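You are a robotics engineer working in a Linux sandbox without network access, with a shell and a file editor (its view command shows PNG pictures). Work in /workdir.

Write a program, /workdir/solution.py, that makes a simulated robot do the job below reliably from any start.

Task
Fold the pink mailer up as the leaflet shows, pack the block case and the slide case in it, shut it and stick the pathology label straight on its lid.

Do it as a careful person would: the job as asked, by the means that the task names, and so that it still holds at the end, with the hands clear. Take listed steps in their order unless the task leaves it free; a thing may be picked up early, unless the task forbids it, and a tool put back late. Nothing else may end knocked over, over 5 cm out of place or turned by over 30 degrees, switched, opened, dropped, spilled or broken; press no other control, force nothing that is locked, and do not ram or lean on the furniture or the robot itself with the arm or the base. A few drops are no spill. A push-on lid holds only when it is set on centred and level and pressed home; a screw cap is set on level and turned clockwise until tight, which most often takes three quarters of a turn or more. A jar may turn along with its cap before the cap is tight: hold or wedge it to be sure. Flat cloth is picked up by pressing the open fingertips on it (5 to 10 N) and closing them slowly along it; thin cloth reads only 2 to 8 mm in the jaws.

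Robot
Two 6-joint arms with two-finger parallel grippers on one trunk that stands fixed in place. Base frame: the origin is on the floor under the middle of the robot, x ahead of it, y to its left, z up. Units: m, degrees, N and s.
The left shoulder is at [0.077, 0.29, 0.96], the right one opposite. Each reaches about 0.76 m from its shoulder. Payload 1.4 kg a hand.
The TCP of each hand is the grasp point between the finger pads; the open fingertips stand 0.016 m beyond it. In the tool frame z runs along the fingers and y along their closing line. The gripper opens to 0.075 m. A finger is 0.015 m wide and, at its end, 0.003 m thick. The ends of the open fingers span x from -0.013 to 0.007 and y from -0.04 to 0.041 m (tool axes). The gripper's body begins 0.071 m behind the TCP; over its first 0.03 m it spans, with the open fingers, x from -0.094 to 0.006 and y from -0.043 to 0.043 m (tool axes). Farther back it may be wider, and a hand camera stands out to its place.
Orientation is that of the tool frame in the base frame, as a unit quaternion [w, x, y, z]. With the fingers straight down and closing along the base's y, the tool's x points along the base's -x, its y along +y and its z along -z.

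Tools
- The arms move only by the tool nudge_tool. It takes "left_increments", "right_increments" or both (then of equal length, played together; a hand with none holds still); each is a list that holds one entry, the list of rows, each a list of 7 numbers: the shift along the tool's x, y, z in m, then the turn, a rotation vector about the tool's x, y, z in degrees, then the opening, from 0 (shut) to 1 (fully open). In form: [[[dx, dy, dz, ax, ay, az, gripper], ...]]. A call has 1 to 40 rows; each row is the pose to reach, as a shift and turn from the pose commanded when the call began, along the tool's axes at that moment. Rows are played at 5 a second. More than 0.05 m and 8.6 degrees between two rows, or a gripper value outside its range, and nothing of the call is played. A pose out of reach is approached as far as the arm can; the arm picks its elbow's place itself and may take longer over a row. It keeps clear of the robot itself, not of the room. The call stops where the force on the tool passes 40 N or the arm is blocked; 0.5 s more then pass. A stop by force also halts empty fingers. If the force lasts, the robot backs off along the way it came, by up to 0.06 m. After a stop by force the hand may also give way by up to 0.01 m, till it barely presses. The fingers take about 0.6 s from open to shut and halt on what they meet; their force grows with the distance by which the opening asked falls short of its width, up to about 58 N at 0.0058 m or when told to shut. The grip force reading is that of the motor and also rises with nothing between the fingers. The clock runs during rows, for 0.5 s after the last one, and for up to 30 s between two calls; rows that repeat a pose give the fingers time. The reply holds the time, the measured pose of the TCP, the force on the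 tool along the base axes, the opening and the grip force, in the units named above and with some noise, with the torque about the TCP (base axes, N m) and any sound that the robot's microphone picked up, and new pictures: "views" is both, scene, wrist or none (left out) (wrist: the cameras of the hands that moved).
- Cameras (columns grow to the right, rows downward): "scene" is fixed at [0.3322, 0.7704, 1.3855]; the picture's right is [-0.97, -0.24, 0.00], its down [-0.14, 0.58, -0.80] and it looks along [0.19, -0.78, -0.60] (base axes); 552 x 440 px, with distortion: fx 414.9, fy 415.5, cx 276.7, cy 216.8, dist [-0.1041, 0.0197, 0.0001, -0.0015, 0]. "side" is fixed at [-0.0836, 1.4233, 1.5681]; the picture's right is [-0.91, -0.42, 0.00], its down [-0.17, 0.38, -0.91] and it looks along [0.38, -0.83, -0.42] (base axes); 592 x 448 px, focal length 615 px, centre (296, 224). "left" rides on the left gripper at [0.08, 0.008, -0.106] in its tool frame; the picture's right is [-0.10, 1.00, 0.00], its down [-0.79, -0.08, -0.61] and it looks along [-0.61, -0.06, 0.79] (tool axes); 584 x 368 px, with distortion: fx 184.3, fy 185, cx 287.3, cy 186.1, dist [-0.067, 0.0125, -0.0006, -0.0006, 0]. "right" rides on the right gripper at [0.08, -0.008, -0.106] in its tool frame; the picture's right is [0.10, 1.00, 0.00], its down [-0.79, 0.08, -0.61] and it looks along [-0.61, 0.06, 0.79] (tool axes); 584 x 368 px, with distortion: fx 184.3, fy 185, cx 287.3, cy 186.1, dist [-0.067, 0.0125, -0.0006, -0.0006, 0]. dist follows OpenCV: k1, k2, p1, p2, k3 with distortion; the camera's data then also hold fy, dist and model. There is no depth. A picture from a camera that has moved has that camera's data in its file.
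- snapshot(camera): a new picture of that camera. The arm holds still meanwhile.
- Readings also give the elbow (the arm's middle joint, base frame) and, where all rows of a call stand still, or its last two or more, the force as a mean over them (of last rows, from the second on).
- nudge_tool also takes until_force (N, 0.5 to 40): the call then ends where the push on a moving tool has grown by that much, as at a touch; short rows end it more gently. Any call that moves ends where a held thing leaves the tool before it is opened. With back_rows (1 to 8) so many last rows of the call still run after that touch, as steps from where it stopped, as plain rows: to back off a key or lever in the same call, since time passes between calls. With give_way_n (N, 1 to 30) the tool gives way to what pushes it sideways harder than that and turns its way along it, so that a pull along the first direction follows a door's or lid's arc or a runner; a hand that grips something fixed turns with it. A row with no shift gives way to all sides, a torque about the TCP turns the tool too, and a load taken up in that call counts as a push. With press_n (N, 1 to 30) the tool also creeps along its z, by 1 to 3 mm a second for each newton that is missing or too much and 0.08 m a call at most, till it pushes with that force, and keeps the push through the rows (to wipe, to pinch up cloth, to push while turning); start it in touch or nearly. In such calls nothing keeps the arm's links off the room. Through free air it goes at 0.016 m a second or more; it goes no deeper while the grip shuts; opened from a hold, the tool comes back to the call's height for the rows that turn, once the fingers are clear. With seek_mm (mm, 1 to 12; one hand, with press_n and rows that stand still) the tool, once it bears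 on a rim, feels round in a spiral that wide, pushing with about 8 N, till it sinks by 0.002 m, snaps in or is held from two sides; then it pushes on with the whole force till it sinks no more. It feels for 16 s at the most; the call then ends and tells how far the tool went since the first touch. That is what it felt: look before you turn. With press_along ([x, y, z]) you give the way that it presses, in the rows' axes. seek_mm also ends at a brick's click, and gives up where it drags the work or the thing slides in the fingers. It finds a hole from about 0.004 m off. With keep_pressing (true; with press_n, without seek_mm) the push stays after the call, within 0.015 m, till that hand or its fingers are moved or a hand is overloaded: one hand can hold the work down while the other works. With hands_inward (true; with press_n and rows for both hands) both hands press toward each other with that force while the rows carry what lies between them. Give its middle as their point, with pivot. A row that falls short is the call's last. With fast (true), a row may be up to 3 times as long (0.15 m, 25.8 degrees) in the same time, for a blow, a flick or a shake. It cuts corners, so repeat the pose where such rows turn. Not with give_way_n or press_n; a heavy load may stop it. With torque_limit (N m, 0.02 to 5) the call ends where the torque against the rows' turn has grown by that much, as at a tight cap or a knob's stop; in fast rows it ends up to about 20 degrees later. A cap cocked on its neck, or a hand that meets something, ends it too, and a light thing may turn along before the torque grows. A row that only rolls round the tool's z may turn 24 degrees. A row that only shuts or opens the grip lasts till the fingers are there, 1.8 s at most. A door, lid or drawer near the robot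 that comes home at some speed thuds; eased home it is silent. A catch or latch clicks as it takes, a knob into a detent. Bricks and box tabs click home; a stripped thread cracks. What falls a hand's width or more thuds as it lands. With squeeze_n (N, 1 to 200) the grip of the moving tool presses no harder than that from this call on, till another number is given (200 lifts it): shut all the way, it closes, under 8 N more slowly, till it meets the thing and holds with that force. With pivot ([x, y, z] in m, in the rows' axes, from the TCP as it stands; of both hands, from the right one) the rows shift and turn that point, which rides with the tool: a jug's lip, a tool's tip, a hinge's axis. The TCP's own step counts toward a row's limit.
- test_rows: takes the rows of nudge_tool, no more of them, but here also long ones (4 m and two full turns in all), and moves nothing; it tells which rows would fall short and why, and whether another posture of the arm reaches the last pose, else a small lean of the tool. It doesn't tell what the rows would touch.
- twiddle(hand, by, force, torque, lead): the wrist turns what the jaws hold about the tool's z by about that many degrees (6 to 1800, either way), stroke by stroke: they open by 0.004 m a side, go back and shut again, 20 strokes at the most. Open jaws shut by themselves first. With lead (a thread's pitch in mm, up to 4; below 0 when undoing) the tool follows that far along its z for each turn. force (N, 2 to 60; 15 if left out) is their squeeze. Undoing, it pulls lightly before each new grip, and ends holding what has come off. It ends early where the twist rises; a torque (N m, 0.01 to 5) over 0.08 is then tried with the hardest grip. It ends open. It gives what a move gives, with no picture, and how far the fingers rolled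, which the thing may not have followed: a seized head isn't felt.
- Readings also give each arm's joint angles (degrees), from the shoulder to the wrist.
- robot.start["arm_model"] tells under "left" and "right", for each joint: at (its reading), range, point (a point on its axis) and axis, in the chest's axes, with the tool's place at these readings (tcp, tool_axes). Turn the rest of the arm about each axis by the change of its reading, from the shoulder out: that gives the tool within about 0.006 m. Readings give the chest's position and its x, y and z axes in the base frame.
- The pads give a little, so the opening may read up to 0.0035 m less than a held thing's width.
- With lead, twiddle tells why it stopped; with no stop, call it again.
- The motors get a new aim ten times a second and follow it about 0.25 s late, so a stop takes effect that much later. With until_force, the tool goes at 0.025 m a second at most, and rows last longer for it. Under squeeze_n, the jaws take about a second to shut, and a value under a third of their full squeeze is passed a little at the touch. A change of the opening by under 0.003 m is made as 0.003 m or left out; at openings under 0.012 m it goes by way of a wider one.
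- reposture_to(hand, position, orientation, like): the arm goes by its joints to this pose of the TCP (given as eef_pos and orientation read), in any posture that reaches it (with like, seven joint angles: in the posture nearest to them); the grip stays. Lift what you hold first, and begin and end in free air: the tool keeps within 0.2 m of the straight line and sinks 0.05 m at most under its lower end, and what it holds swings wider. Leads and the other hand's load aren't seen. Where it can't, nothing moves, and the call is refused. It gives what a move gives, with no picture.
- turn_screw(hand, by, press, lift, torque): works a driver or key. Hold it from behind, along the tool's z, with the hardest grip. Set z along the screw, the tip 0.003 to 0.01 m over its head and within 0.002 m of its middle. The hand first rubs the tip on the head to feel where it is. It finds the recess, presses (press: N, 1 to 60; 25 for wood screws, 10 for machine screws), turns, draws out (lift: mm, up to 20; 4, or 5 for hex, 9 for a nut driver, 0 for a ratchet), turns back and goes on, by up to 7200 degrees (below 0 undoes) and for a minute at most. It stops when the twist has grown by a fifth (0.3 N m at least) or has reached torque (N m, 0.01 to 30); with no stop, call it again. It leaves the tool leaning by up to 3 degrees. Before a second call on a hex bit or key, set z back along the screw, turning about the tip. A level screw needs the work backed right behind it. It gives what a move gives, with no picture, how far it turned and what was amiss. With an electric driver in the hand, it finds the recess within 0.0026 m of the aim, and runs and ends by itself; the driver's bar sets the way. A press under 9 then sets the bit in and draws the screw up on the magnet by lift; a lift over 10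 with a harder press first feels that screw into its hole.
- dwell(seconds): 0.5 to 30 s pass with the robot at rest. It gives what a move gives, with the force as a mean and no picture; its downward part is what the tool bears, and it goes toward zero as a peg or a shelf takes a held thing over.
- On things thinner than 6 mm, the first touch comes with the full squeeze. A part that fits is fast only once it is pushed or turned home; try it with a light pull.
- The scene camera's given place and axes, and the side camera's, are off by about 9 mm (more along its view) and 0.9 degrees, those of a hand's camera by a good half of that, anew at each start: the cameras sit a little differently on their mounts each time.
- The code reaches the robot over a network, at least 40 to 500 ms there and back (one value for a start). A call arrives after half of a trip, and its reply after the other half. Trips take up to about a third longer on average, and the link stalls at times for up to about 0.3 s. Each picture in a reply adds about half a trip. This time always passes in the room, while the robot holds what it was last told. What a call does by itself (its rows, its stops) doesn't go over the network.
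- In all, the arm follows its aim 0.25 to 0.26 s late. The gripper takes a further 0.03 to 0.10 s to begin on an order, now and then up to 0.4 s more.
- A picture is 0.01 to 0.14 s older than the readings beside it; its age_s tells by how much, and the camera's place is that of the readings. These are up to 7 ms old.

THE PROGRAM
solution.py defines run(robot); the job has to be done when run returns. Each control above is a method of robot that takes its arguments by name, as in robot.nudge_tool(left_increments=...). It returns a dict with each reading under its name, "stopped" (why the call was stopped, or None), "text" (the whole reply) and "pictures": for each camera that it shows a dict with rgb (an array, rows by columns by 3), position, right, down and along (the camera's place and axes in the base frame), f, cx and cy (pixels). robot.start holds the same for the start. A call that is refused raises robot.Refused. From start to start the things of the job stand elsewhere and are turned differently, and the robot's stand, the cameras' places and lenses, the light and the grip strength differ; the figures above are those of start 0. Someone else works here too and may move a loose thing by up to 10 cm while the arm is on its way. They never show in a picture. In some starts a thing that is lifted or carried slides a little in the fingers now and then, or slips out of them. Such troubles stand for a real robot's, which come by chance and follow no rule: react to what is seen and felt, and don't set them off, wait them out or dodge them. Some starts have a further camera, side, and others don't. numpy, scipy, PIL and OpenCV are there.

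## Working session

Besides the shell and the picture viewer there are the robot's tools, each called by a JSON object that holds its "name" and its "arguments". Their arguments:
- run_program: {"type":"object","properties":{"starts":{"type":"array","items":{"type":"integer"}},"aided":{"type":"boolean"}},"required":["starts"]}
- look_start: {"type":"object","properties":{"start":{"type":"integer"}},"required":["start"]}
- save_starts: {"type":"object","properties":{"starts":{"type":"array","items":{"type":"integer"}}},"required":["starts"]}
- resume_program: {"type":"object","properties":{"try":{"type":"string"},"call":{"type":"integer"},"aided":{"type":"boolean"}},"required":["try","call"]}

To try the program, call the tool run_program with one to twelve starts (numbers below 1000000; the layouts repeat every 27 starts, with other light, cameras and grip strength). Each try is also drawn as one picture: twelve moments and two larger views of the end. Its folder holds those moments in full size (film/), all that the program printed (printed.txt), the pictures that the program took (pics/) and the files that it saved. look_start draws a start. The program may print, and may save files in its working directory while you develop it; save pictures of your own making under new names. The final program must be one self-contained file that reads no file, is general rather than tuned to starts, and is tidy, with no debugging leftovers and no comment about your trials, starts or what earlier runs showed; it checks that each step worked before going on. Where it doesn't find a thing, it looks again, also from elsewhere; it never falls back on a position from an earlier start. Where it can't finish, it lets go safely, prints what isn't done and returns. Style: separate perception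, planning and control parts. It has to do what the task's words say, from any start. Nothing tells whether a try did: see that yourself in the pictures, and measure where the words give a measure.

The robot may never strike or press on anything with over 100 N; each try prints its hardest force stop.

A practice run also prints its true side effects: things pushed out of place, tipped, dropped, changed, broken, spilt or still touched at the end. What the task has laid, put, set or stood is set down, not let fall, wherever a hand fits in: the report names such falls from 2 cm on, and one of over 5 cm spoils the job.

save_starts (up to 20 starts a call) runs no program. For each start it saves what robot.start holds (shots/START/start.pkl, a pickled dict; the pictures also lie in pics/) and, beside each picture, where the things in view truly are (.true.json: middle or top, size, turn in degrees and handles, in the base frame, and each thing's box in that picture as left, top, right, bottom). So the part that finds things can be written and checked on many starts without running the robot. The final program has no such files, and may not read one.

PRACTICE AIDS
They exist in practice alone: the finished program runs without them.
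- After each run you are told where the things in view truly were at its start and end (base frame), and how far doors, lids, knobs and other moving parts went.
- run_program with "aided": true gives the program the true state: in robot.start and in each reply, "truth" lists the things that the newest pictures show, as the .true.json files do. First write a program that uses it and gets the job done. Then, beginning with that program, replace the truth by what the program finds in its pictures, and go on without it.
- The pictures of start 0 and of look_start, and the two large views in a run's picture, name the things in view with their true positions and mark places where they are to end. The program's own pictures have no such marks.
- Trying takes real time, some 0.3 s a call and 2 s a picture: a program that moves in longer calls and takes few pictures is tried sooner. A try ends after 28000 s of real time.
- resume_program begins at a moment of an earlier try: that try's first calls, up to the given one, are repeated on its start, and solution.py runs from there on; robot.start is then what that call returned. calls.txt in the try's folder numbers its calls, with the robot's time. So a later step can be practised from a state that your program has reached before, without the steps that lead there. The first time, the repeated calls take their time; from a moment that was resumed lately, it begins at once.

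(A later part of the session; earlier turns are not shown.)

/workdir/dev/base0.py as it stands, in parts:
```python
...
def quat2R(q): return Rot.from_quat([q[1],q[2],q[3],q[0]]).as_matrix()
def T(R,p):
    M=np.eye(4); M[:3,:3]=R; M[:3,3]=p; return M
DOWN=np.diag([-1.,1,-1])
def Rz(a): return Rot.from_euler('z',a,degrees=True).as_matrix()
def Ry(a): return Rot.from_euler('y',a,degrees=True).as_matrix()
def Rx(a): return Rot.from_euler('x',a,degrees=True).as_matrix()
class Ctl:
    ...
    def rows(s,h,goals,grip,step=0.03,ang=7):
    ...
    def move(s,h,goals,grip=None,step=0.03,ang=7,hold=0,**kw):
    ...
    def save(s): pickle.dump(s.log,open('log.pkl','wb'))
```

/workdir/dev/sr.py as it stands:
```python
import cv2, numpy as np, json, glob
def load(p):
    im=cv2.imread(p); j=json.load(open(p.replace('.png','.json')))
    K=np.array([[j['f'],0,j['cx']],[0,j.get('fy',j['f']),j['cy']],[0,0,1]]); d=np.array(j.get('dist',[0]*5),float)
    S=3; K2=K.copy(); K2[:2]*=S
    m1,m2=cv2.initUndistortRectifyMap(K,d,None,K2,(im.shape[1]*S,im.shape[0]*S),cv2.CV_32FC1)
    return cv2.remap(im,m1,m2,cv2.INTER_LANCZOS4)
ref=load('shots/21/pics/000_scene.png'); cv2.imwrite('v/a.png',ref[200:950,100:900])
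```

View /workdir/v/a.png

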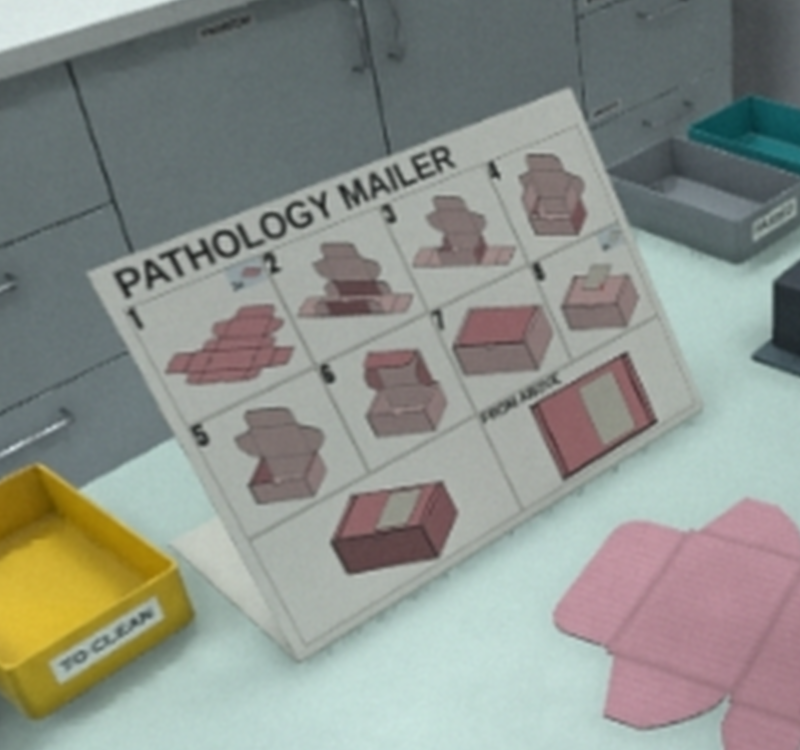

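```bash
cd /workdir; cat >> dev/sr.py <<'E'
W,H=1500,1150
src=np.float32([[88,270],[572,87],[705,408],[298,660]])+np.float32([100,200])
Hm=cv2.getPerspectiveTransform(src,np.float32([[0,0],[W,0],[W,H],[0,H]]))
tpl=cv2.warpPerspective(ref,Hm,(W,H),flags=cv2.INTER_CUBIC)
sift=cv2.SIFT_create()
ts=cv2.resize(tpl,None,fx=.4,fy=.4,interpolation=cv2.INTER_AREA)
k0,d0=sift.detectAndCompute(ts,None)
acc=np.zeros((H,W,3)); wt=np.zeros((H,W,1)); n=0
for p in sorted(glob.glob('shots/*/pics/000_scene.png')+glob.glob('runs/003_start0/pics/00[345]_left.png')):
    im=load(p); k,d=sift.detectAndCompute(im,None)
    m=[a for a,b in cv2.BFMatcher().knnMatch(d0,d,k=2) if a.distance<.8*b.distance]
    if len(m)<12: continue
    Hh,inl=cv2.findHomography(np.float32([k0[a.queryIdx].pt for a in m])/.4,np.float32([k[a.trainIdx].pt for a in m]),cv2.RANSAC,4)
    if Hh is None or inl.sum()<10: continue
    w=cv2.warpPerspective(im,Hh,(W,H),flags=cv2.INTER_CUBIC|cv2.WARP_INVERSE_MAP)
    g=lambda x:cv2.resize(cv2.cvtColor(x,cv2.COLOR_BGR2GRAY),None,fx=.5,fy=.5,interpolation=cv2.INTER_AREA).astype(np.float32)
    try: cc,M=cv2.findTransformECC(g(tpl),g(w),np.eye(3,dtype=np.float32),cv2.MOTION_HOMOGRAPHY,(3,60,1e-5))
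    except Exception: continue
    if cc<.85: continue
    S=np.diag([2,2,1.]); Hh=Hh@S@M@np.linalg.inv(S)
    w=cv2.warpPerspective(im,Hh,(W,H),flags=cv2.INTER_CUBIC|cv2.WARP_INVERSE_MAP).astype(float)
    ok=(w.sum(2,keepdims=True)>0)
    w*=200/np.percentile(w.reshape(-1,3),80,axis=0)
    sh=cv2.Laplacian(cv2.GaussianBlur(w[100:-100,100:-100].mean(2),(0,0),2),cv2.CV_64F).var()**2
    acc+=w*ok*sh; wt+=ok*sh; n+=1
o=acc/wt; print(n)
o=o+1.5*(o-cv2.GaussianBlur(o,(0,0),4))
cv2.imwrite('v/leaflet.png',np.clip(o,0,255).astype(np.uint8))
E
python3 dev/sr.py
```

```text
21
```

View /workdir/v/leaflet.png

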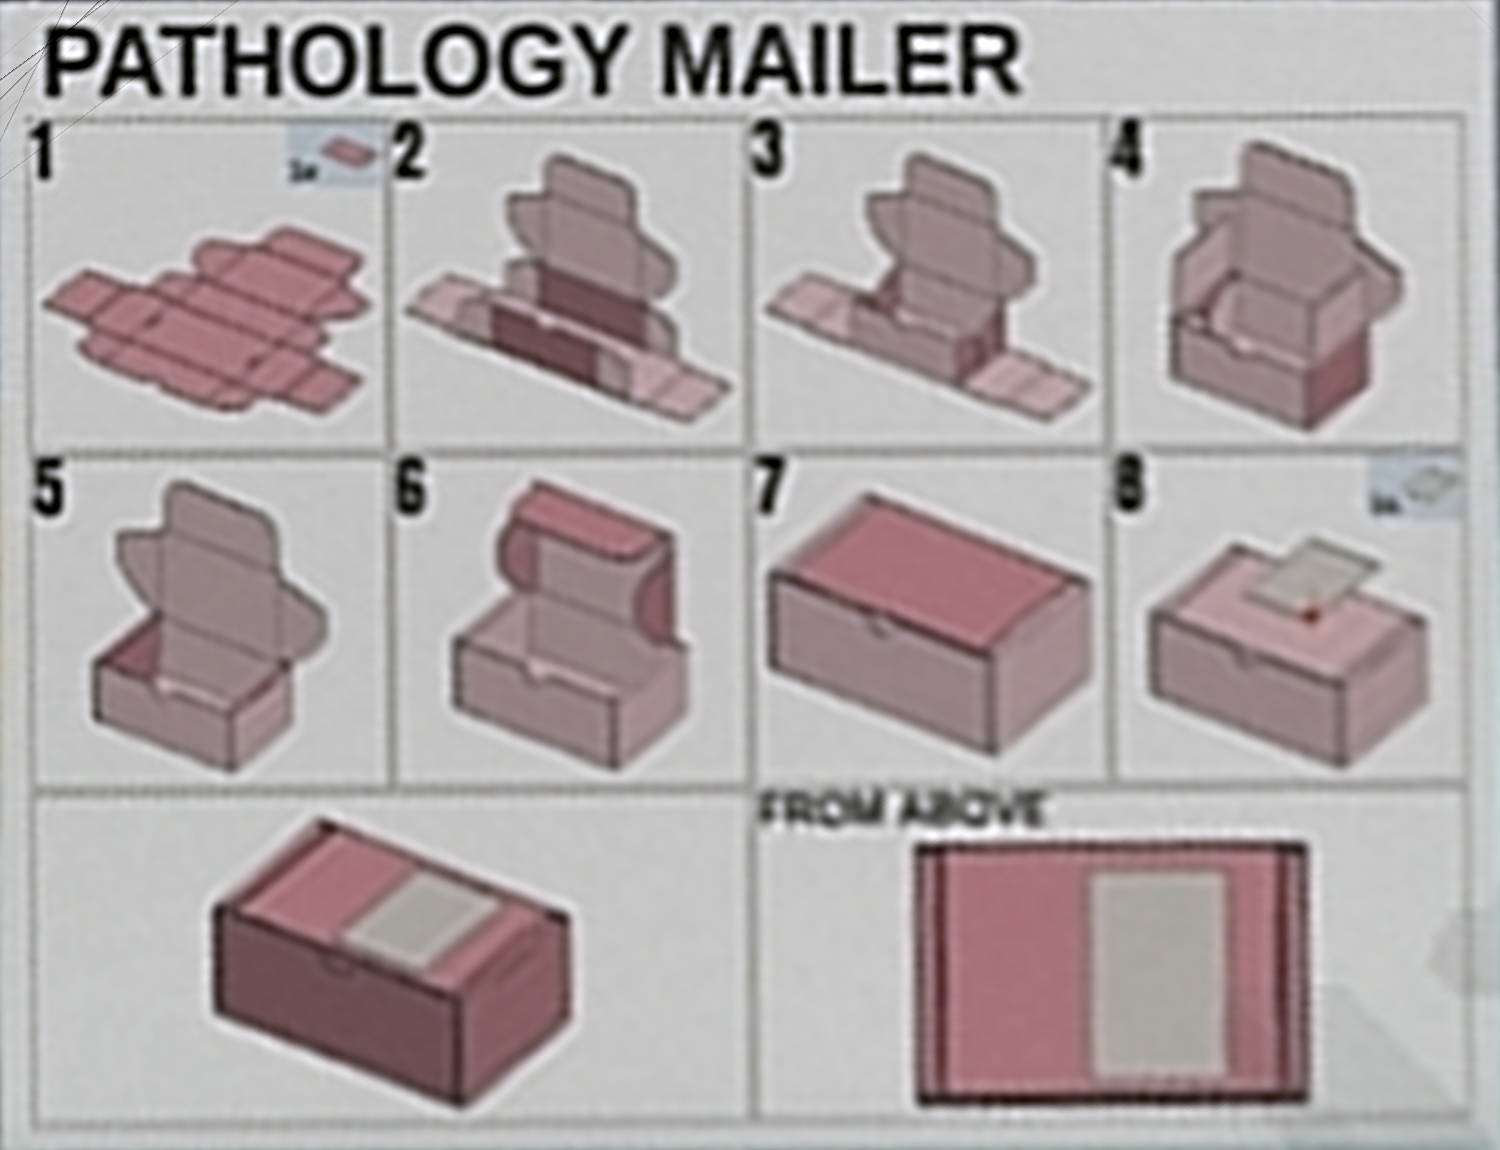

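```bash
cd /workdir; cat > dev/geom.py <<'E'
import json,glob,numpy as np,pickle,collections
np.set_printoptions(precision=1,suppress=True)
acc=collections.defaultdict(list); poses={}
for s in range(27):
    th={}
    for p in glob.glob(f'shots/{s}/pics/*.true.json'):
        for t in json.load(open(p))['things']: th[t['name']]=t
    m=th['pink mailer']; c=np.array(m['centre'])
    # yaw from pivots
    a=np.radians(m['yaw'])
    R=np.array([[np.cos(a),-np.sin(a),0],[np.sin(a),np.cos(a),0],[0,0,1]])
    poses[s]=(c[0],c[1],m['yaw'])
    for n,t in th.items():
        if n.startswith('pink mailer '):
            for k in('centre','pivot','top'):
                if k in t: acc[n,k].append(R.T@(np.array(t[k])-c)*1000)
            if 'handles' in t: acc[n,'handle'].append(R.T@(np.array(t['handles'][0])-c)*1000)
            if 'axis' in t: acc[n,'axis'].append(R.T@np.array(t['axis']))
for k in sorted(acc): print(k,len(acc[k]),np.mean(acc[k],0),np.std(acc[k],0))
pickle.dump(poses,open('dev/poses.pkl','wb'))
E
python3 dev/geom.py
cat > dev/rect.py <<'E'
import cv2, numpy as np, json, glob, pickle
poses=pickle.load(open('dev/poses.pkl','rb'))
S=3000
X,Y=np.meshgrid(np.arange(-.24,.24,1/S),np.arange(.32,-.15,-1/S))
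def rect(p,pose):
    im=cv2.imread(p); j=json.load(open(p.replace('.png','.json')))
    K=np.array([[j['f'],0,j['cx']],[0,j.get('fy',j['f']),j['cy']],[0,0,1]]); d=np.array(j.get('dist',[0]*5),float)
    a=np.radians(pose[2]); P=np.stack([pose[0]+X*np.cos(a)-Y*np.sin(a),pose[1]+X*np.sin(a)+Y*np.cos(a),X*0+.743],-1)
    R=np.array([j['right'],j['down'],j['along']]); Q=(P-j['position'])@R.T
    x,y=Q[...,0]/Q[...,2],Q[...,1]/Q[...,2]; r2=x*x+y*y; f=1+d[0]*r2+d[1]*r2*r2
    u=x*f+2*d[2]*x*y+d[3]*(r2+2*x*x); v=y*f+d[2]*(r2+2*y*y)+2*d[3]*x*y
    return cv2.remap(im,(u*K[0,0]+K[0,2]-.5).astype(np.float32),(v*K[1,1]+K[1,2]-.5).astype(np.float32),cv2.INTER_CUBIC)
def pink(im):
    f=im.astype(np.float32); return cv2.GaussianBlur(np.clip((f[...,2]-f[...,1])/(f.sum(2)+1)*10,0,.6),(0,0),2)
ims=[rect(f'shots/{s}/pics/000_scene.png',poses[s]) for s in [0,2,3,7,8,10,11,12,14,15,16,17,20,21,22,23,24,25]]
ref=pink(ims[0]); Ms=[]
for im in ims:
    g=pink(im); M=np.eye(3,dtype=np.float32)
    for sc,bl in((.125,9),(.25,5),(.5,3)):
        D=np.diag([sc,sc,1]).astype(np.float32)
        r=lambda x:cv2.resize(x,None,fx=sc,fy=sc,interpolation=cv2.INTER_AREA)
        cc,m=cv2.findTransformECC(r(ref),r(g),(D@M@np.linalg.inv(D)).astype(np.float32),cv2.MOTION_HOMOGRAPHY,(3,100,1e-6),None,bl)
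        M=np.linalg.inv(D)@m@D
    Ms.append(M/M[2,2]); print(round(cc,3),end=' ')
c=np.float32([[200,200],[1200,200],[1200,1200],[200,1200]])[None]
cm=np.mean([cv2.perspectiveTransform(c,M) for M in Ms],0)
Mm=cv2.getPerspectiveTransform(c[0],cm[0].astype(np.float32))
o=np.mean([cv2.warpPerspective(im,M@np.linalg.inv(Mm),ref.shape[::-1],flags=cv2.INTER_CUBIC|cv2.WARP_INVERSE_MAP) for im,M in zip(ims,Ms)],0)
np.save('dev/blank.npy',o)
o=np.clip(o+1.5*(o-cv2.GaussianBlur(o,(0,0),4)),0,255).astype(np.uint8)
for v in range(-220,240,20):
    px=int((v/1000+.24)*S); cv2.line(o,(px,0),(px,12),(0,0,0)); cv2.putText(o,str(v),(px-15,26),0,.4,(0,0,0))
for v in range(-140,320,20):
    px=int((.32-v/1000)*S); cv2.line(o,(0,px),(12,px),(0,0,0)); cv2.putText(o,str(v),(14,px+4),0,.4,(0,0,0))
cv2.imwrite('v/blank.png',o)
E
python3 dev/rect.py
```

```text
('pink mailer back wall', 'axis') 27 [ 1. -0.  0.] [0. 0. 0.]
('pink mailer back wall', 'centre') 27 [ 0.1 83.2  0. ] [0.5 0.4 0. ]
('pink mailer back wall', 'pivot') 27 [ 0.1 51.5  0. ] [0.5 0.4 0. ]
('pink mailer front wall', 'axis') 25 [-1.  0.  0.] [0. 0. 0.]
('pink mailer front wall', 'centre') 25 [ -0.  -82.7   0. ] [0.6 0.5 0. ]
('pink mailer front wall', 'pivot') 25 [ -0.1 -51.5   0. ] [0.5 0.4 0. ]
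('pink mailer inside', 'top') 27 [-0.   3.9  2. ] [0.5 0.4 0. ]
('pink mailer left back ear', 'axis') 16 [0. 1. 0.] [0. 0. 0.]
('pink mailer left back ear', 'centre') 16 [-102.3   81.9    0. ] [0.6 0.5 0. ]
('pink mailer left back ear', 'handle') 16 [-119.3   78.     0. ] [0.5 0.7 0. ]
('pink mailer left back ear', 'pivot') 16 [-79.8  84.1   0. ] [0.5 0.4 0. ]
('pink mailer left front ear', 'axis') 25 [0. 1. 0.] [0. 0. 0.]
('pink mailer left front ear', 'centre') 25 [-102.7  -81.4    0. ] [0.5 0.7 0. ]
('pink mailer left front ear', 'handle') 25 [-119.5  -77.6    0. ] [0.4 0.7 0. ]
('pink mailer left front ear', 'pivot') 25 [-80.1 -83.5   0. ] [0.5 0.5 0. ]
('pink mailer left inner wall', 'axis') 14 [0. 1. 0.] [0. 0. 0.]
('pink mailer left inner wall', 'centre') 14 [-183.9    0.2    0. ] [0.3 1.  0. ]
('pink mailer left inner wall', 'handle') 14 [-207.2    0.3    0. ] [0.4 1.1 0. ]
('pink mailer left inner wall', 'pivot') 14 [-153.1    0.3    0. ] [0.4 0.8 0. ]
('pink mailer left lid wing', 'axis') 3 [0. 1. 0.] [0. 0. 0.]
('pink mailer left lid wing', 'centre') 3 [-94.7 164.6   0. ] [1.  0.5 0. ]
('pink mailer left lid wing', 'handle') 3 [-117.4  174.2    0. ] [0.7 0.9 0. ]
('pink mailer left lid wing', 'pivot') 3 [-71.8 162.8   0. ] [1.1 0.6 0. ]
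('pink mailer left outer wall', 'axis') 25 [0. 1. 0.] [0. 0. 0.]
('pink mailer left outer wall', 'centre') 25 [-115.     0.2    0. ] [0.4 0.8 0. ]
('pink mailer left outer wall', 'pivot') 25 [-83.3   0.2   0. ] [0.4 0.6 0. ]
('pink mailer left wall top', 'axis') 20 [0. 1. 0.] [0. 0. 0.]
('pink mailer left wall top', 'centre') 20 [-149.8    0.3    0. ] [0.4 0.9 0. ]
('pink mailer left wall top', 'pivot') 20 [-146.3    0.3    0. ] [0.4 1.  0. ]
('pink mailer lid', 'axis') 7 [1. 0. 0.] [0. 0. 0.]
('pink mailer lid', 'centre') 7 [ -0.4 164.5   0. ] [0.7 0.4 0. ]
('pink mailer lid', 'pivot') 7 [ -0.2 114.4   0. ] [0.7 0.2 0. ]
('pink mailer right back ear', 'axis') 19 [-0. -1.  0.] [0. 0. 0.]
('pink mailer right back ear', 'centre') 19 [102.7  81.4   0. ] [0.5 0.6 0. ]
('pink mailer right back ear', 'handle') 19 [119.6  77.5   0. ] [0.6 0.7 0. ]
('pink mailer right back ear', 'pivot') 19 [80.  83.6  0. ] [0.5 0.6 0. ]
('pink mailer right front ear', 'axis') 26 [-0. -1.  0.] [0. 0. 0.]
('pink mailer right front ear', 'centre') 26 [102.4 -81.6   0. ] [0.6 0.6 0. ]
('pink mailer right front ear', 'handle') 26 [119.3 -77.8   0. ] [0.5 0.6 0. ]
('pink mailer right front ear', 'pivot') 26 [ 79.8 -83.9   0. ] [0.5 0.5 0. ]
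('pink mailer right inner wall', 'axis') 23 [-0. -1.  0.] [0. 0. 0.]
('pink mailer right inner wall', 'centre') 23 [183.8  -0.2   0. ] [0.4 0.9 0. ]
('pink mailer right inner wall', 'handle') 23 [207.2  -0.3   0. ] [0.3 1.  0. ]
('pink mailer right inner wall', 'pivot') 23 [153.1  -0.1   0. ] [0.4 0.8 0. ]
('pink mailer right lid wing', 'axis') 11 [-0. -1.  0.] [0. 0. 0.]
('pink mailer right lid wing', 'centre') 11 [ 95.4 163.9   0. ] [1.  0.6 0. ]
('pink mailer right lid wing', 'handle') 11 [118.2 173.7   0. ] [1.1 0.7 0. ]
('pink mailer right lid wing', 'pivot') 11 [ 72.4 162.6   0. ] [0.9 0.5 0. ]
('pink mailer right outer wall', 'axis') 26 [-0. -1.  0.] [0. 0. 0.]
('pink mailer right outer wall', 'centre') 26 [114.9  -0.1   0. ] [0.4 0.7 0. ]
('pink mailer right outer wall', 'pivot') 26 [83.3 -0.1  0. ] [0.4 0.4 0. ]
('pink mailer right wall top', 'axis') 25 [-0. -1.  0.] [0. 0. 0.]
('pink mailer right wall top', 'centre') 25 [149.8  -0.1   0. ] [0.4 0.8 0. ]
('pink mailer right wall top', 'pivot') 25 [146.3  -0.2   0. ] [0.4 0.8 0. ]
('pink mailer tuck flap', 'axis') 3 [ 1. -0.  0.] [0. 0. 0.]
('pink mailer tuck flap', 'centre') 3 [  0.5 241.9   0. ] [1.4 0.1 0. ]
('pink mailer tuck flap', 'handle') 3 [  0.5 262.1   0. ] [1.6 0.4 0. ]
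('pink mailer tuck flap', 'pivot') 3 [  0.4 214.1   0. ] [1.2 0.4 0. ]
1.0 0.98 0.995 0.983 0.993 0.99 0.995 0.976 0.962 0.996 0.999 0.927 0.997 0.99 0.972 0.993 0.982 0.983 
```

View /workdir/v/blank.png

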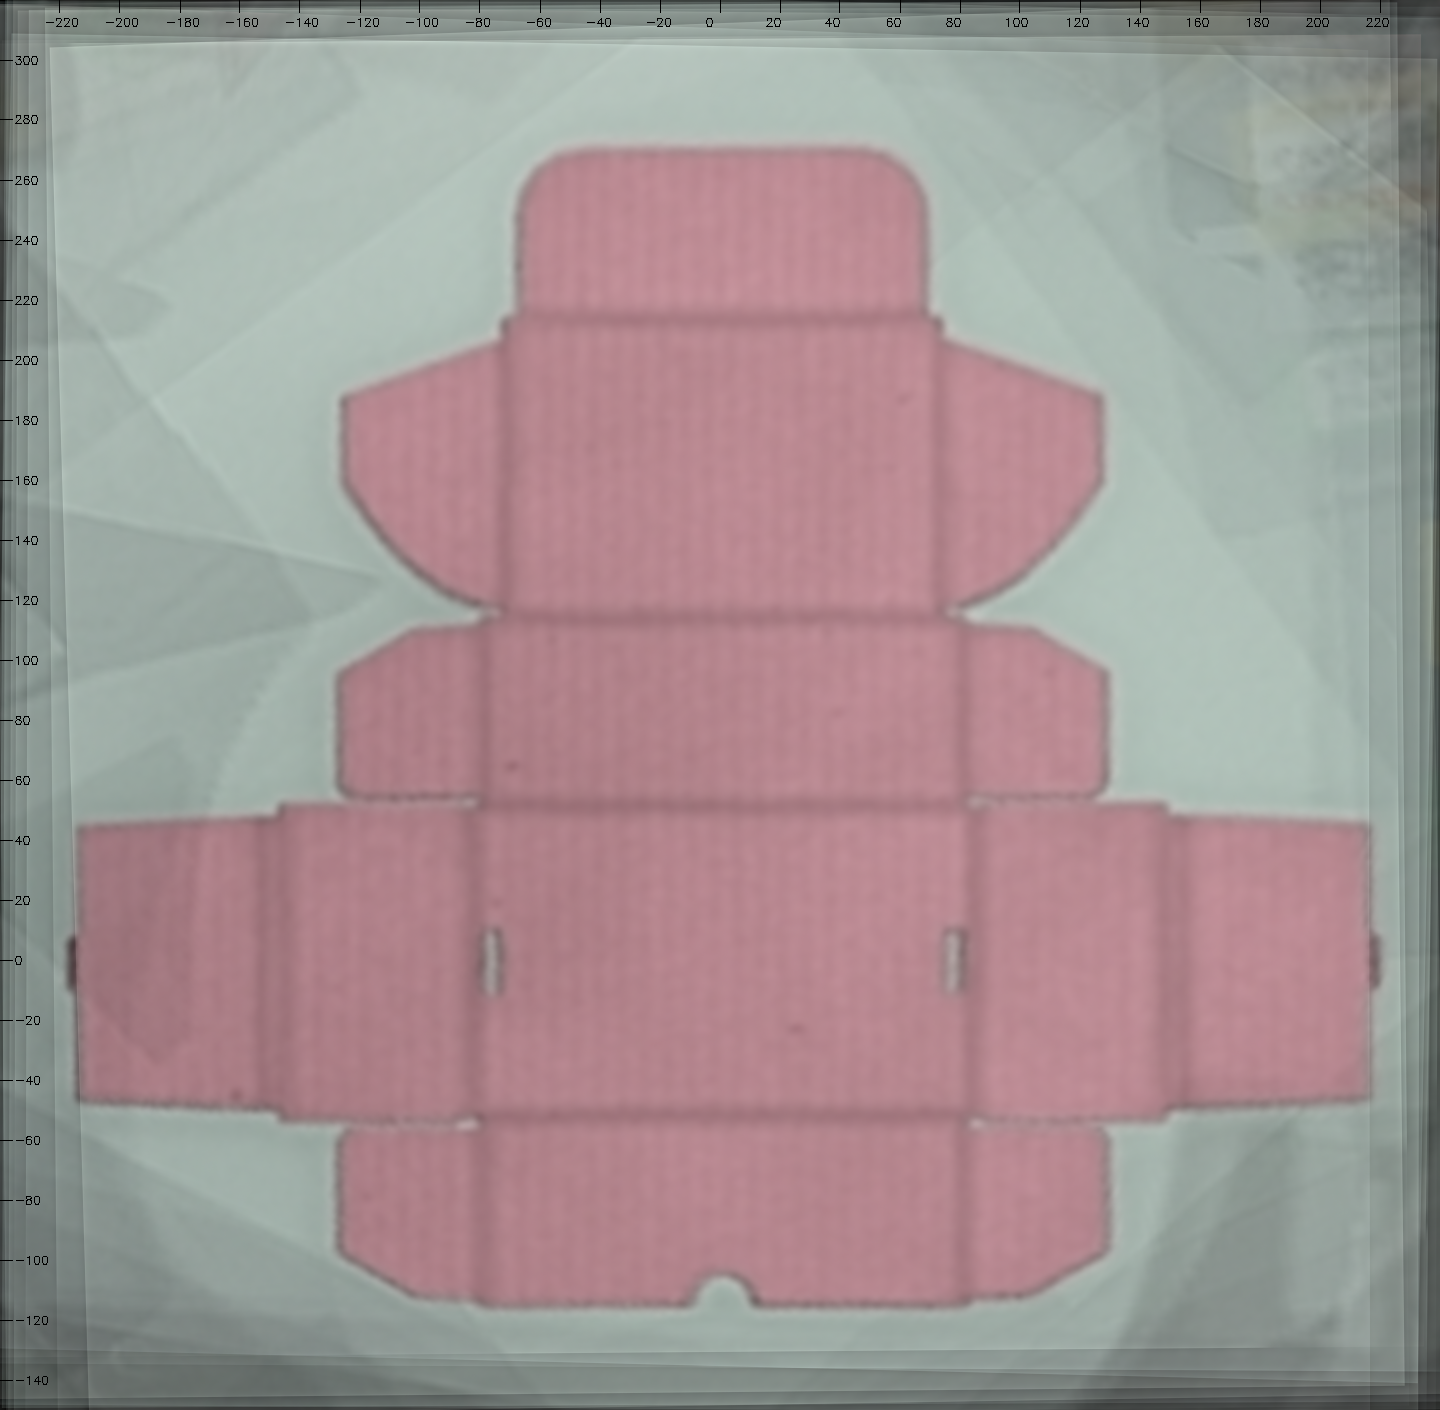

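```bash
cd /workdir
python3 - <<'E'
import pickle,numpy as np
np.set_printoptions(precision=4,suppress=True,linewidth=150)
from scipy.spatial.transform import Rotation as Rot
for s in [0,1,5]:
  st=pickle.load(open(f'shots/{s}/start.pkl','rb'))
  print(st['chest position'])
  for h in ('left','right'):
    m=st['arm_model'][h]; idx=[0,1,3,4,5,6]
    at=np.array(m['at'])[idx]; P=np.array(m['point'])[idx]; A=np.array(m['axis'])[idx]
    q=np.array([0,0,90,90,90,0.])
    M=np.eye(4); 
    for i in range(6):
        print(h,i,(M@np.r_[P[i],1])[:3],M[:3,:3]@A[i])
        R=Rot.from_rotvec(A[i]/np.linalg.norm(A[i])*np.radians(q[i]-at[i])).as_matrix(); D=np.eye(4); D[:3,:3]=R; D[:3,3]=P[i]-R@P[i]; M=M@D
    print((M@np.r_[m['tcp'],1])[:3], (M[:3,:3]@np.array(m['tool_axes']).T).T.ravel())
E
```

```text
[0.0001, 0.0002, 0.9598]
left 0 [ 0.06    0.3    -0.0409] [ 0.  0. -1.]
left 1 [0.08 0.3  0.  ] [0. 1. 0.]
left 2 [0.08  0.3   0.264] [0. 1. 0.]
left 3 [0.3249 0.2999 0.324 ] [0. 1. 0.]
left 4 [0.3644 0.3    0.25  ] [ 1.     -0.      0.0001]
left 5 [0.325  0.3    0.2147] [-0.0001  0.0001  1.    ]
[0.281  0.3    0.0836] [-1.     -0.     -0.0001 -0.      1.     -0.      0.0001 -0.0001 -1.    ]
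right 0 [ 0.06   -0.3    -0.0409] [0. 0. 1.]
right 1 [ 0.0801 -0.3    -0.    ] [0.0001 1.     0.    ]
right 2 [ 0.08   -0.2999  0.264 ] [0.0001 1.     0.    ]
right 3 [ 0.325 -0.3    0.324] [0.0001 1.     0.    ]
right 4 [ 0.3645 -0.3     0.25  ] [-1.      0.0001  0.0001]
right 5 [ 0.325  -0.3     0.2147] [-0.  0. -1.]
[ 0.281  -0.3     0.0836] [-1.      0.0001  0.      0.0001  1.      0.     -0.      0.     -1.    ]
[-0.0001, 0.0, 0.96]
left 0 [ 0.06    0.3    -0.0409] [ 0.  0. -1.]
left 1 [0.08 0.3  0.  ] [-0.  1.  0.]
left 2 [0.08  0.3   0.264] [-0.  1. -0.]
left 3 [0.325 0.3   0.324] [-0.  1.  0.]
left 4 [0.3645 0.3    0.25  ] [ 1. -0.  0.]
left 5 [0.325  0.3    0.2147] [ 0.     -0.0001  1.    ]
[0.2811 0.3    0.0837] [-1.      0.0001  0.      0.0001  1.      0.0001 -0.      0.0001 -1.    ]
right 0 [ 0.06   -0.3    -0.0409] [0. 0. 1.]
right 1 [ 0.08 -0.3   0.  ] [-0.0001  1.      0.    ]
right 2 [ 0.08  -0.3    0.264] [-0.0001  1.     -0.    ]
right 3 [ 0.3249 -0.3     0.324 ] [-0.0001  1.      0.    ]
right 4 [ 0.3645 -0.3     0.2501] [-1.     -0.0001 -0.0001]
right 5 [ 0.3249 -0.3     0.2147] [ 0.0001  0.     -1.    ]
[ 0.281  -0.2999  0.0837] [-1.     -0.0002 -0.0002 -0.0002  1.      0.0001  0.0001  0.     -1.    ]
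[-0.0, -0.0002, 0.9599]
left 0 [ 0.06    0.3    -0.0409] [ 0.  0. -1.]
left 1 [ 0.08    0.2999 -0.    ] [0. 1. 0.]
left 2 [0.0799 0.3    0.264 ] [ 0.  1. -0.]
left 3 [0.325 0.3   0.324] [ 0.  1. -0.]
left 4 [0.3645 0.3    0.25  ] [ 1. -0.  0.]
left 5 [0.325  0.2999 0.2147] [-0.     -0.0001  1.    ]
[0.281  0.3    0.0837] [-1.      0.0001 -0.      0.0001  1.      0.0001  0.      0.0001 -1.    ]
right 0 [ 0.06   -0.3    -0.0409] [0. 0. 1.]
right 1 [ 0.08 -0.3   0.  ] [0. 1. 0.]
right 2 [ 0.08   -0.2999  0.264 ] [0. 1. 0.]
right 3 [ 0.3249 -0.3     0.324 ] [0. 1. 0.]
right 4 [ 0.3645 -0.3     0.25  ] [-1.      0.     -0.0001]
right 5 [ 0.325  -0.3     0.2147] [ 0.     -0.0001 -1.    ]
[ 0.281  -0.3     0.0837] [-1.      0.     -0.      0.0001  1.     -0.0001  0.     -0.0001 -1.    ]
```

```bash
cd /workdir; cat > dev/kin0.py <<'E'
SIDE={'left':1,'right':-1}
LIM=np.array([[-148,173],[-88,118],[2,175],[-88,88],[2,178],[-118,118]],float)
def fk(h,q):
    s=SIDE[h]; R1=Rz(-s*q[0]); p=np.array([0.06,0.3*s,0.96])+R1@(np.array([0.02,0,0])+Ry(q[1])@[0,0,.264]+Ry(q[1]+q[2]-90)@[.245,0,.06]+Ry(q[1]+q[2]+q[3]-180)@[0,0,-.074])
    R=R1@Ry(q[1]+q[2]+q[3]-180)@Rx(s*(q[4]-90))@Rz(s*q[5])@DOWN
    return T(R,p+R@[.044,0,.1664])
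def ik(h,M):
    s=SIDE[h]; R=M[:3,:3]; w=M[:3,3]-R@[.044,0,.1664]-[0.06,0.3*s,0.96]
    a1=np.degrees(np.arctan2(w[1],w[0])); ph,a5,a6=Rot.from_matrix(Rz(-a1)@R@DOWN.T).as_euler('YXZ',degrees=True)
    p=Rz(-a1)@w-[.02,0,0]-Ry(ph)@[0,0,-.074]; d=np.hypot(p[0],p[2]); l1,l2=.264,np.hypot(.245,.06)
    c=(d*d-l1*l1-l2*l2)/(2*l1*l2)
    if abs(c)>1: return None
    e=np.arccos(c); q2=np.degrees(np.arctan2(p[0],p[2])-np.arctan2(l2*np.sin(e),l1+l2*c)); q3=np.degrees(e+np.arctan2(.06,.245))
    return np.array([-s*a1,q2,q3,ph+180-q2-q3,90+s*a5,s*a6])
def margin(h,M):
    q=ik(h,M)
    if q is None: return -99
    return min((q-LIM[:,0]).min(),(LIM[:,1]-q).min(),q[2]-22)
def joints(r,h): return np.array(r[h+'_joint angles'])[[0,1,3,4,5,6]]
E
cat > dev/e2.py <<'E'
def run(robot):
    c=Ctl(robot); rng=np.random.default_rng(1); data=[]
    m=[t for t in robot.start['truth'] if t['name']=='pink mailer'][0]; cen=np.array(m['centre'])
    park={h:T(DOWN,[.27,.42*SIDE[h],.98]) for h in SIDE}
    for h in SIDE: c.move(h,[park[h]])
    for h in SIDE:
        n=0
        while n<24:
            p=cen+[rng.uniform(-.06,.08),rng.uniform(-.1,.1),rng.uniform(.07,.17)]
            az=np.degrees(np.arctan2(p[1]-.3*SIDE[h],p[0]-.06))
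            R=Rz(az)@Ry(-rng.uniform(-10,35))@Rx(rng.uniform(-25,25))@Rz(rng.uniform(-80,80))@DOWN
            M=T(R,p)
            if min(margin(h,x) for x in c.rows(h,[M],1))<5: continue
            r=c.move(h,[M],views='wrist',hold=2); n+=1
            data.append((h,M,r,'pic'))
            for k in range(3):
                M=T(Rot.from_rotvec(rng.normal(0,1,3),degrees=True).as_matrix()@R,p+rng.normal(0,.005*(1+k),3))
                if margin(h,M)<2: continue
                r=c.move(h,[M]); data.append((h,M,r,'small'))
        c.move(h,[park[h]])
    pickle.dump((robot.start,data),open('data.pkl','wb'))
E
cat dev/base0.py dev/kin0.py dev/e2.py > solution.py; python3 - <<'E'
exec(open('solution.py').read())
L=pickle.load(open('runs/003_start0/log.pkl','rb'))
for r in L:
    q=joints(r,'left'); M=T(quat2R(r['left_orientation']),r['left_eef_pos']); print(fk('left',q)[:3,3]-M[:3,3], ik('left',M)-q)
q=joints(r,'right'); M=T(quat2R(r['right_orientation']),r['right_eef_pos']); print(fk('right',q)[:3,3]-M[:3,3], ik('right',M)-q)
E
```

```text
[-0.0004 -0.0005 -0.0002] [-0.0581  0.0097 -0.0284 -0.0522  0.0464 -0.0736]
[-0.0002  0.0003 -0.0002] [-0.0009  0.0097 -0.0417 -0.0408 -0.0879 -0.0344]
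[ 0.0001 -0.0002 -0.0007] [-0.0089  0.0145 -0.1841  0.1912  0.0707  0.1344]
[-0.     -0.0004 -0.0006] [-0.0439  0.0659 -0.285   0.2497 -0.0146  0.0015]
[ 0.0001 -0.0002  0.0002] [ 0.0135 -0.0363  0.1234 -0.0968  0.1042  0.0122]
[-0.0001  0.0004 -0.0002] [ 0.0482 -0.072   0.0749 -0.1064  0.0165  0.0304]
[ 0.0002 -0.0002 -0.0002] [-0.01   -0.0997  0.1445 -0.0465  0.0194 -0.0095]
[ 0.0001  0.0002 -0.0001] [-0.0471  0.0031 -0.0343  0.0175  0.0065  0.0106]
```

{"name": "run_program", "arguments": {"starts": [20,47,12], "aided": true}}

```text
start 20: the program ran to its end; ended at 319 s after 191 calls; force stops 0; side effects: none; picture: runs/004_start20/film.png
truly, at the start (base frame, m): pink mailer middle [0.389, 0.033, 0.741], turned -87.0 degrees; block case middle [0.563, -0.236, 0.758], turned -87.0 degrees; pink mailer inside top [0.393, 0.034, 0.743], turned -87.0 degrees; slide case middle [0.491, -0.24, 0.757], turned -87.0 degrees; pathology label middle [0.664, -0.231, 0.823], turned -87.0 degrees; pink mailer front wall middle [0.306, 0.029, 0.741], turned to 0.0 degrees (shut 90.0, open 0.0); pink mailer left front ear middle [0.303, 0.132, 0.741], turned to -0.0 degrees (shut 90.0, open 0.0); pink mailer right front ear middle [0.312, -0.073, 0.741], turned to -0.0 degrees (shut 90.0, open 0.0); pink mailer left outer wall middle [0.384, 0.148, 0.741], turned to -0.0 degrees (shut 90.0, open 0.0); pink mailer right outer wall middle [0.395, -0.081, 0.741], turned to -0.0 degrees (shut 90.0, open 0.0); pink mailer right inner wall middle [0.398, -0.15, 0.741], turned to -0.0 degrees (shut 90.0, open 0.0); pink mailer left wall top middle [0.382, 0.183, 0.741], turned to -0.0 degrees (shut 90.0, open 0.0); pink mailer right wall top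 middle [0.396, -0.116, 0.741], turned to -0.0 degrees (shut 90.0, open 0.0); pink mailer back wall middle [0.472, 0.037, 0.741], turned to -0.0 degrees (shut 90.0, open 0.0); pink mailer left inner wall middle [0.38, 0.217, 0.741], turned to -0.0 degrees (shut 90.0, open 0.0); pink mailer left back ear middle [0.466, 0.14, 0.741], turned to 0.0 degrees (shut 90.0, open 0.0)
truly, at the end (base frame, m): pink mailer middle [0.389, 0.033, 0.741], turned -87.0 degrees; block case middle [0.563, -0.236, 0.758], turned -87.0 degrees; pink mailer inside top [0.393, 0.034, 0.743], turned -87.0 degrees; slide case middle [0.491, -0.24, 0.757], turned -87.0 degrees; pathology label middle [0.664, -0.231, 0.823], turned -87.0 degrees; pink mailer left inner wall middle [0.38, 0.217, 0.741], turned to -0.0 degrees (shut 90.0, open 0.0); pink mailer left wall top middle [0.382, 0.183, 0.741], turned to -0.0 degrees (shut 90.0, open 0.0); pink mailer left front ear middle [0.303, 0.132, 0.741], turned to -0.0 degrees (shut 90.0, open 0.0); pink mailer left outer wall middle [0.384, 0.148, 0.741], turned to -0.0 degrees (shut 90.0, open 0.0); pink mailer right inner wall middle [0.398, -0.15, 0.741], turned to -0.0 degrees (shut 90.0, open 0.0); pink mailer right wall top middle [0.396, -0.116, 0.741], turned to -0.0 degrees (shut 90.0, open 0.0); pink mailer left back ear middle [0.466, 0.14, 0.741], turned to 0.0 degrees (shut 90.0, open 0.0); pink mailer right front ear middle [0.312, -0.073, 0.741], turned to -0.0 degrees (shut 90.0, open 0.0); pink mailer right outer wall middle [0.395, -0.081, 0.741], turned to -0.0 degrees (shut 90.0, open 0.0)
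truly, parts that move: pink mailer front wall turns from 90 (shut) to 0 (open) degrees: 0 at the start, 0 to 0 on the way, 0 at the end; pink mailer left front ear turns from 90 (shut) to 0 (open) degrees: -0 at the start, -0 to -0 on the way, -0 at the end; pink mailer right front ear turns from 90 (shut) to 0 (open) degrees: -0 at the start, -0 to -0 on the way, -0 at the end; pink mailer left outer wall turns from 90 (shut) to 0 (open) degrees: -0 at the start, -0 to -0 on the way, -0 at the end; pink mailer right outer wall turns from 90 (shut) to 0 (open) degrees: -0 at the start, -0 to -0 on the way, -0 at the end; pink mailer right inner wall turns from 90 (shut) to 0 (open) degrees: -0 at the start, -0 to -0 on the way, -0 at the end; pink mailer left wall top turns from 90 (shut) to 0 (open) degrees: -0 at the start, -0 to -0 on the way, -0 at the end; pink mailer right wall top turns from 90 (shut) to 0 (open) degrees: -0 at the start, -0 to -0 on the way, -0 at the end

start 47: the program ran to its end; ended at 281 s after 191 calls; force stops 0; side effects: none; picture: runs/004_start47/film.png
truly, at the start (base frame, m): pink mailer middle [0.389, 0.033, 0.741], turned -87.0 degrees; block case middle [0.563, -0.236, 0.758], turned -87.0 degrees; pink mailer inside top [0.393, 0.034, 0.743], turned -87.0 degrees; slide case middle [0.491, -0.24, 0.757], turned -87.0 degrees; pathology label middle [0.664, -0.231, 0.823], turned -87.0 degrees; pink mailer left front ear middle [0.303, 0.132, 0.741], turned to -0.0 degrees (shut 90.0, open 0.0); pink mailer front wall middle [0.306, 0.029, 0.741], turned to 0.0 degrees (shut 90.0, open 0.0); pink mailer left outer wall middle [0.384, 0.148, 0.741], turned to -0.0 degrees (shut 90.0, open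 0.0); pink mailer left wall top middle [0.382, 0.183, 0.741], turned to -0.0 degrees (shut 90.0, open 0.0); pink mailer left inner wall middle [0.38, 0.217, 0.741], turned to -0.0 degrees (shut 90.0, open 0.0); pink mailer left back ear middle [0.466, 0.14, 0.741], turned to 0.0 degrees (shut 90.0, open 0.0); pink mailer back wall middle [0.472, 0.037, 0.741], turned to -0.0 degrees (shut 90.0, open 0.0); pink mailer right front ear middle [0.312, -0.073, 0.741], turned to -0.0 degrees (shut 90.0, open 0.0); pink mailer right outer wall middle [0.395, -0.081, 0.741], turned to -0.0 degrees (shut 90.0, open 0.0); pink mailer right back ear middle [0.475, -0.065, 0.741], turned to 0.0 degrees (shut 90.0, open 0.0); pink mailer right wall top middle [0.396, -0.116, 0.741], turned to -0.0 degrees (shut 90.0, open 0.0)
truly, at the end (base frame, m): pink mailer middle [0.389, 0.033, 0.741], turned -87.0 degrees; block case middle [0.563, -0.236, 0.758], turned -87.0 degrees; pink mailer inside top [0.393, 0.034, 0.743], turned -87.0 degrees; slide case middle [0.491, -0.24, 0.757], turned -87.0 degrees; pathology label middle [0.664, -0.231, 0.823], turned -87.0 degrees; pink mailer left inner wall middle [0.38, 0.217, 0.741], turned to -0.0 degrees (shut 90.0, open 0.0); pink mailer left wall top middle [0.382, 0.183, 0.741], turned to -0.0 degrees (shut 90.0, open 0.0); pink mailer left front ear middle [0.303, 0.132, 0.741], turned to -0.0 degrees (shut 90.0, open 0.0); pink mailer left outer wall middle [0.384, 0.148, 0.741], turned to -0.0 degrees (shut 90.0, open 0.0); pink mailer right inner wall middle [0.398, -0.15, 0.741], turned to -0.0 degrees (shut 90.0, open 0.0); pink mailer right wall top middle [0.396, -0.116, 0.741], turned to -0.0 degrees (shut 90.0, open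 0.0); pink mailer left back ear middle [0.466, 0.14, 0.741], turned to 0.0 degrees (shut 90.0, open 0.0); pink mailer right front ear middle [0.312, -0.073, 0.741], turned to -0.0 degrees (shut 90.0, open 0.0); pink mailer right outer wall middle [0.395, -0.081, 0.741], turned to -0.0 degrees (shut 90.0, open 0.0)
truly, parts that move: pink mailer left front ear turns from 90 (shut) to 0 (open) degrees: -0 at the start, -0 to -0 on the way, -0 at the end; pink mailer front wall turns from 90 (shut) to 0 (open) degrees: 0 at the start, 0 to 0 on the way, 0 at the end; pink mailer left outer wall turns from 90 (shut) to 0 (open) degrees: -0 at the start, -0 to -0 on the way, -0 at the end; pink mailer left wall top turns from 90 (shut) to 0 (open) degrees: -0 at the start, -0 to -0 on the way, -0 at the end; pink mailer left inner wall turns from 90 (shut) to 0 (open) degrees: -0 at the start, -0 to -0 on the way, -0 at the end; pink mailer left back ear turns from 90 (shut) to 0 (open) degrees: 0 at the start, 0 to 0 on the way, 0 at the end; pink mailer back wall turns from 90 (shut) to 0 (open) degrees: -0 at the start, -0 to -0 on the way, -0 at the end; pink mailer right front ear turns from 90 (shut) to 0 (open) degrees: -0 at the start, -0 to -0 on the way, -0 at the end

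start 12: the program ran to its end; ended at 264 s after 194 calls; force stops 0; side effects: none; picture: runs/004_start12/film.png
truly, at the start (base frame, m): pink mailer middle [0.377, 0.054, 0.741], turned -109.0 degrees; block case middle [0.556, -0.238, 0.758], turned -97.0 degrees; pink mailer inside top [0.381, 0.052, 0.743], turned -109.0 degrees; slide case middle [0.485, -0.23, 0.757], turned -97.0 degrees; pathology label middle [0.656, -0.25, 0.823], turned -97.0 degrees; pink mailer front wall middle [0.299, 0.08, 0.741], turned to 0.0 degrees (shut 90.0, open 0.0); pink mailer right front ear middle [0.267, -0.017, 0.741], turned to -0.0 degrees (shut 90.0, open 0.0); pink mailer left front ear middle [0.333, 0.177, 0.741], turned to -0.0 degrees (shut 90.0, open 0.0); pink mailer right outer wall middle [0.34, -0.055, 0.741], turned to -0.0 degrees (shut 90.0, open 0.0); pink mailer right wall top middle [0.329, -0.088, 0.741], turned to -0.0 degrees (shut 90.0, open 0.0); pink mailer left outer wall middle [0.414, 0.162, 0.741], turned to -0.0 degrees (shut 90.0, open 0.0); pink mailer right inner wall middle [0.318, -0.12, 0.741], turned to -0.0 degrees (shut 90.0, open 0.0); pink mailer back wall middle [0.456, 0.027, 0.741], turned to -0.0 degrees (shut 90.0, open 0.0); pink mailer right back ear middle [0.421, -0.07, 0.741], turned to 0.0 degrees (shut 90.0, open 0.0); pink mailer left wall top middle [0.425, 0.195, 0.741], turned to -0.0 degrees (shut 90.0, open 0.0); pink mailer left back ear middle [0.487, 0.124, 0.741], turned to 0.0 degrees (shut 90.0, open 0.0)
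truly, at the end (base frame, m): pink mailer middle [0.377, 0.054, 0.741], turned -109.0 degrees; block case middle [0.556, -0.238, 0.758], turned -97.0 degrees; pink mailer inside top [0.381, 0.052, 0.743], turned -109.0 degrees; slide case middle [0.485, -0.23, 0.757], turned -97.0 degrees; pathology label middle [0.656, -0.25, 0.823], turned -97.0 degrees; pink mailer left front ear middle [0.333, 0.177, 0.741], turned to -0.0 degrees (shut 90.0, open 0.0); pink mailer left inner wall middle [0.436, 0.228, 0.741], turned to -0.0 degrees (shut 90.0, open 0.0); pink mailer left wall top middle [0.425, 0.195, 0.741], turned to -0.0 degrees (shut 90.0, open 0.0); pink mailer left outer wall middle [0.414, 0.162, 0.741], turned to -0.0 degrees (shut 90.0, open 0.0); pink mailer right inner wall middle [0.318, -0.12, 0.741], turned to -0.0 degrees (shut 90.0, open 0.0); pink mailer right wall top middle [0.329, -0.088, 0.741], turned to -0.0 degrees (shut 90.0, open 0.0); pink mailer front wall middle [0.299, 0.08, 0.741], turned to 0.0 degrees (shut 90.0, open 0.0); pink mailer left back ear middle [0.487, 0.124, 0.741], turned to 0.0 degrees (shut 90.0, open 0.0); pink mailer right outer wall middle [0.34, -0.055, 0.741], turned to -0.0 degrees (shut 90.0, open 0.0); dispatch board middle [0.606, -0.244, 0.744], turned -97.0 degrees; pink mailer right back ear middle [0.421, -0.07, 0.741], turned to 0.0 degrees (shut 90.0, open 0.0)
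truly, parts that move: pink mailer front wall turns from 90 (shut) to 0 (open) degrees: 0 at the start, 0 to 0 on the way, 0 at the end; pink mailer right front ear turns from 90 (shut) to 0 (open) degrees: -0 at the start, -0 to -0 on the way, -0 at the end; pink mailer left front ear turns from 90 (shut) to 0 (open) degrees: -0 at the start, -0 to -0 on the way, -0 at the end; pink mailer right outer wall turns from 90 (shut) to 0 (open) degrees: -0 at the start, -0 to -0 on the way, -0 at the end; pink mailer right wall top turns from 90 (shut) to 0 (open) degrees: -0 at the start, -0 to -0 on the way, -0 at the end; pink mailer left outer wall turns from 90 (shut) to 0 (open) degrees: -0 at the start, -0 to -0 on the way, -0 at the end; pink mailer right inner wall turns from 90 (shut) to 0 (open) degrees: -0 at the start, -0 to -0 on the way, -0 at the end; pink mailer back wall turns from 90 (shut) to 0 (open) degrees: -0 at the start, -0 to -0 on the way, -0 at the end
```

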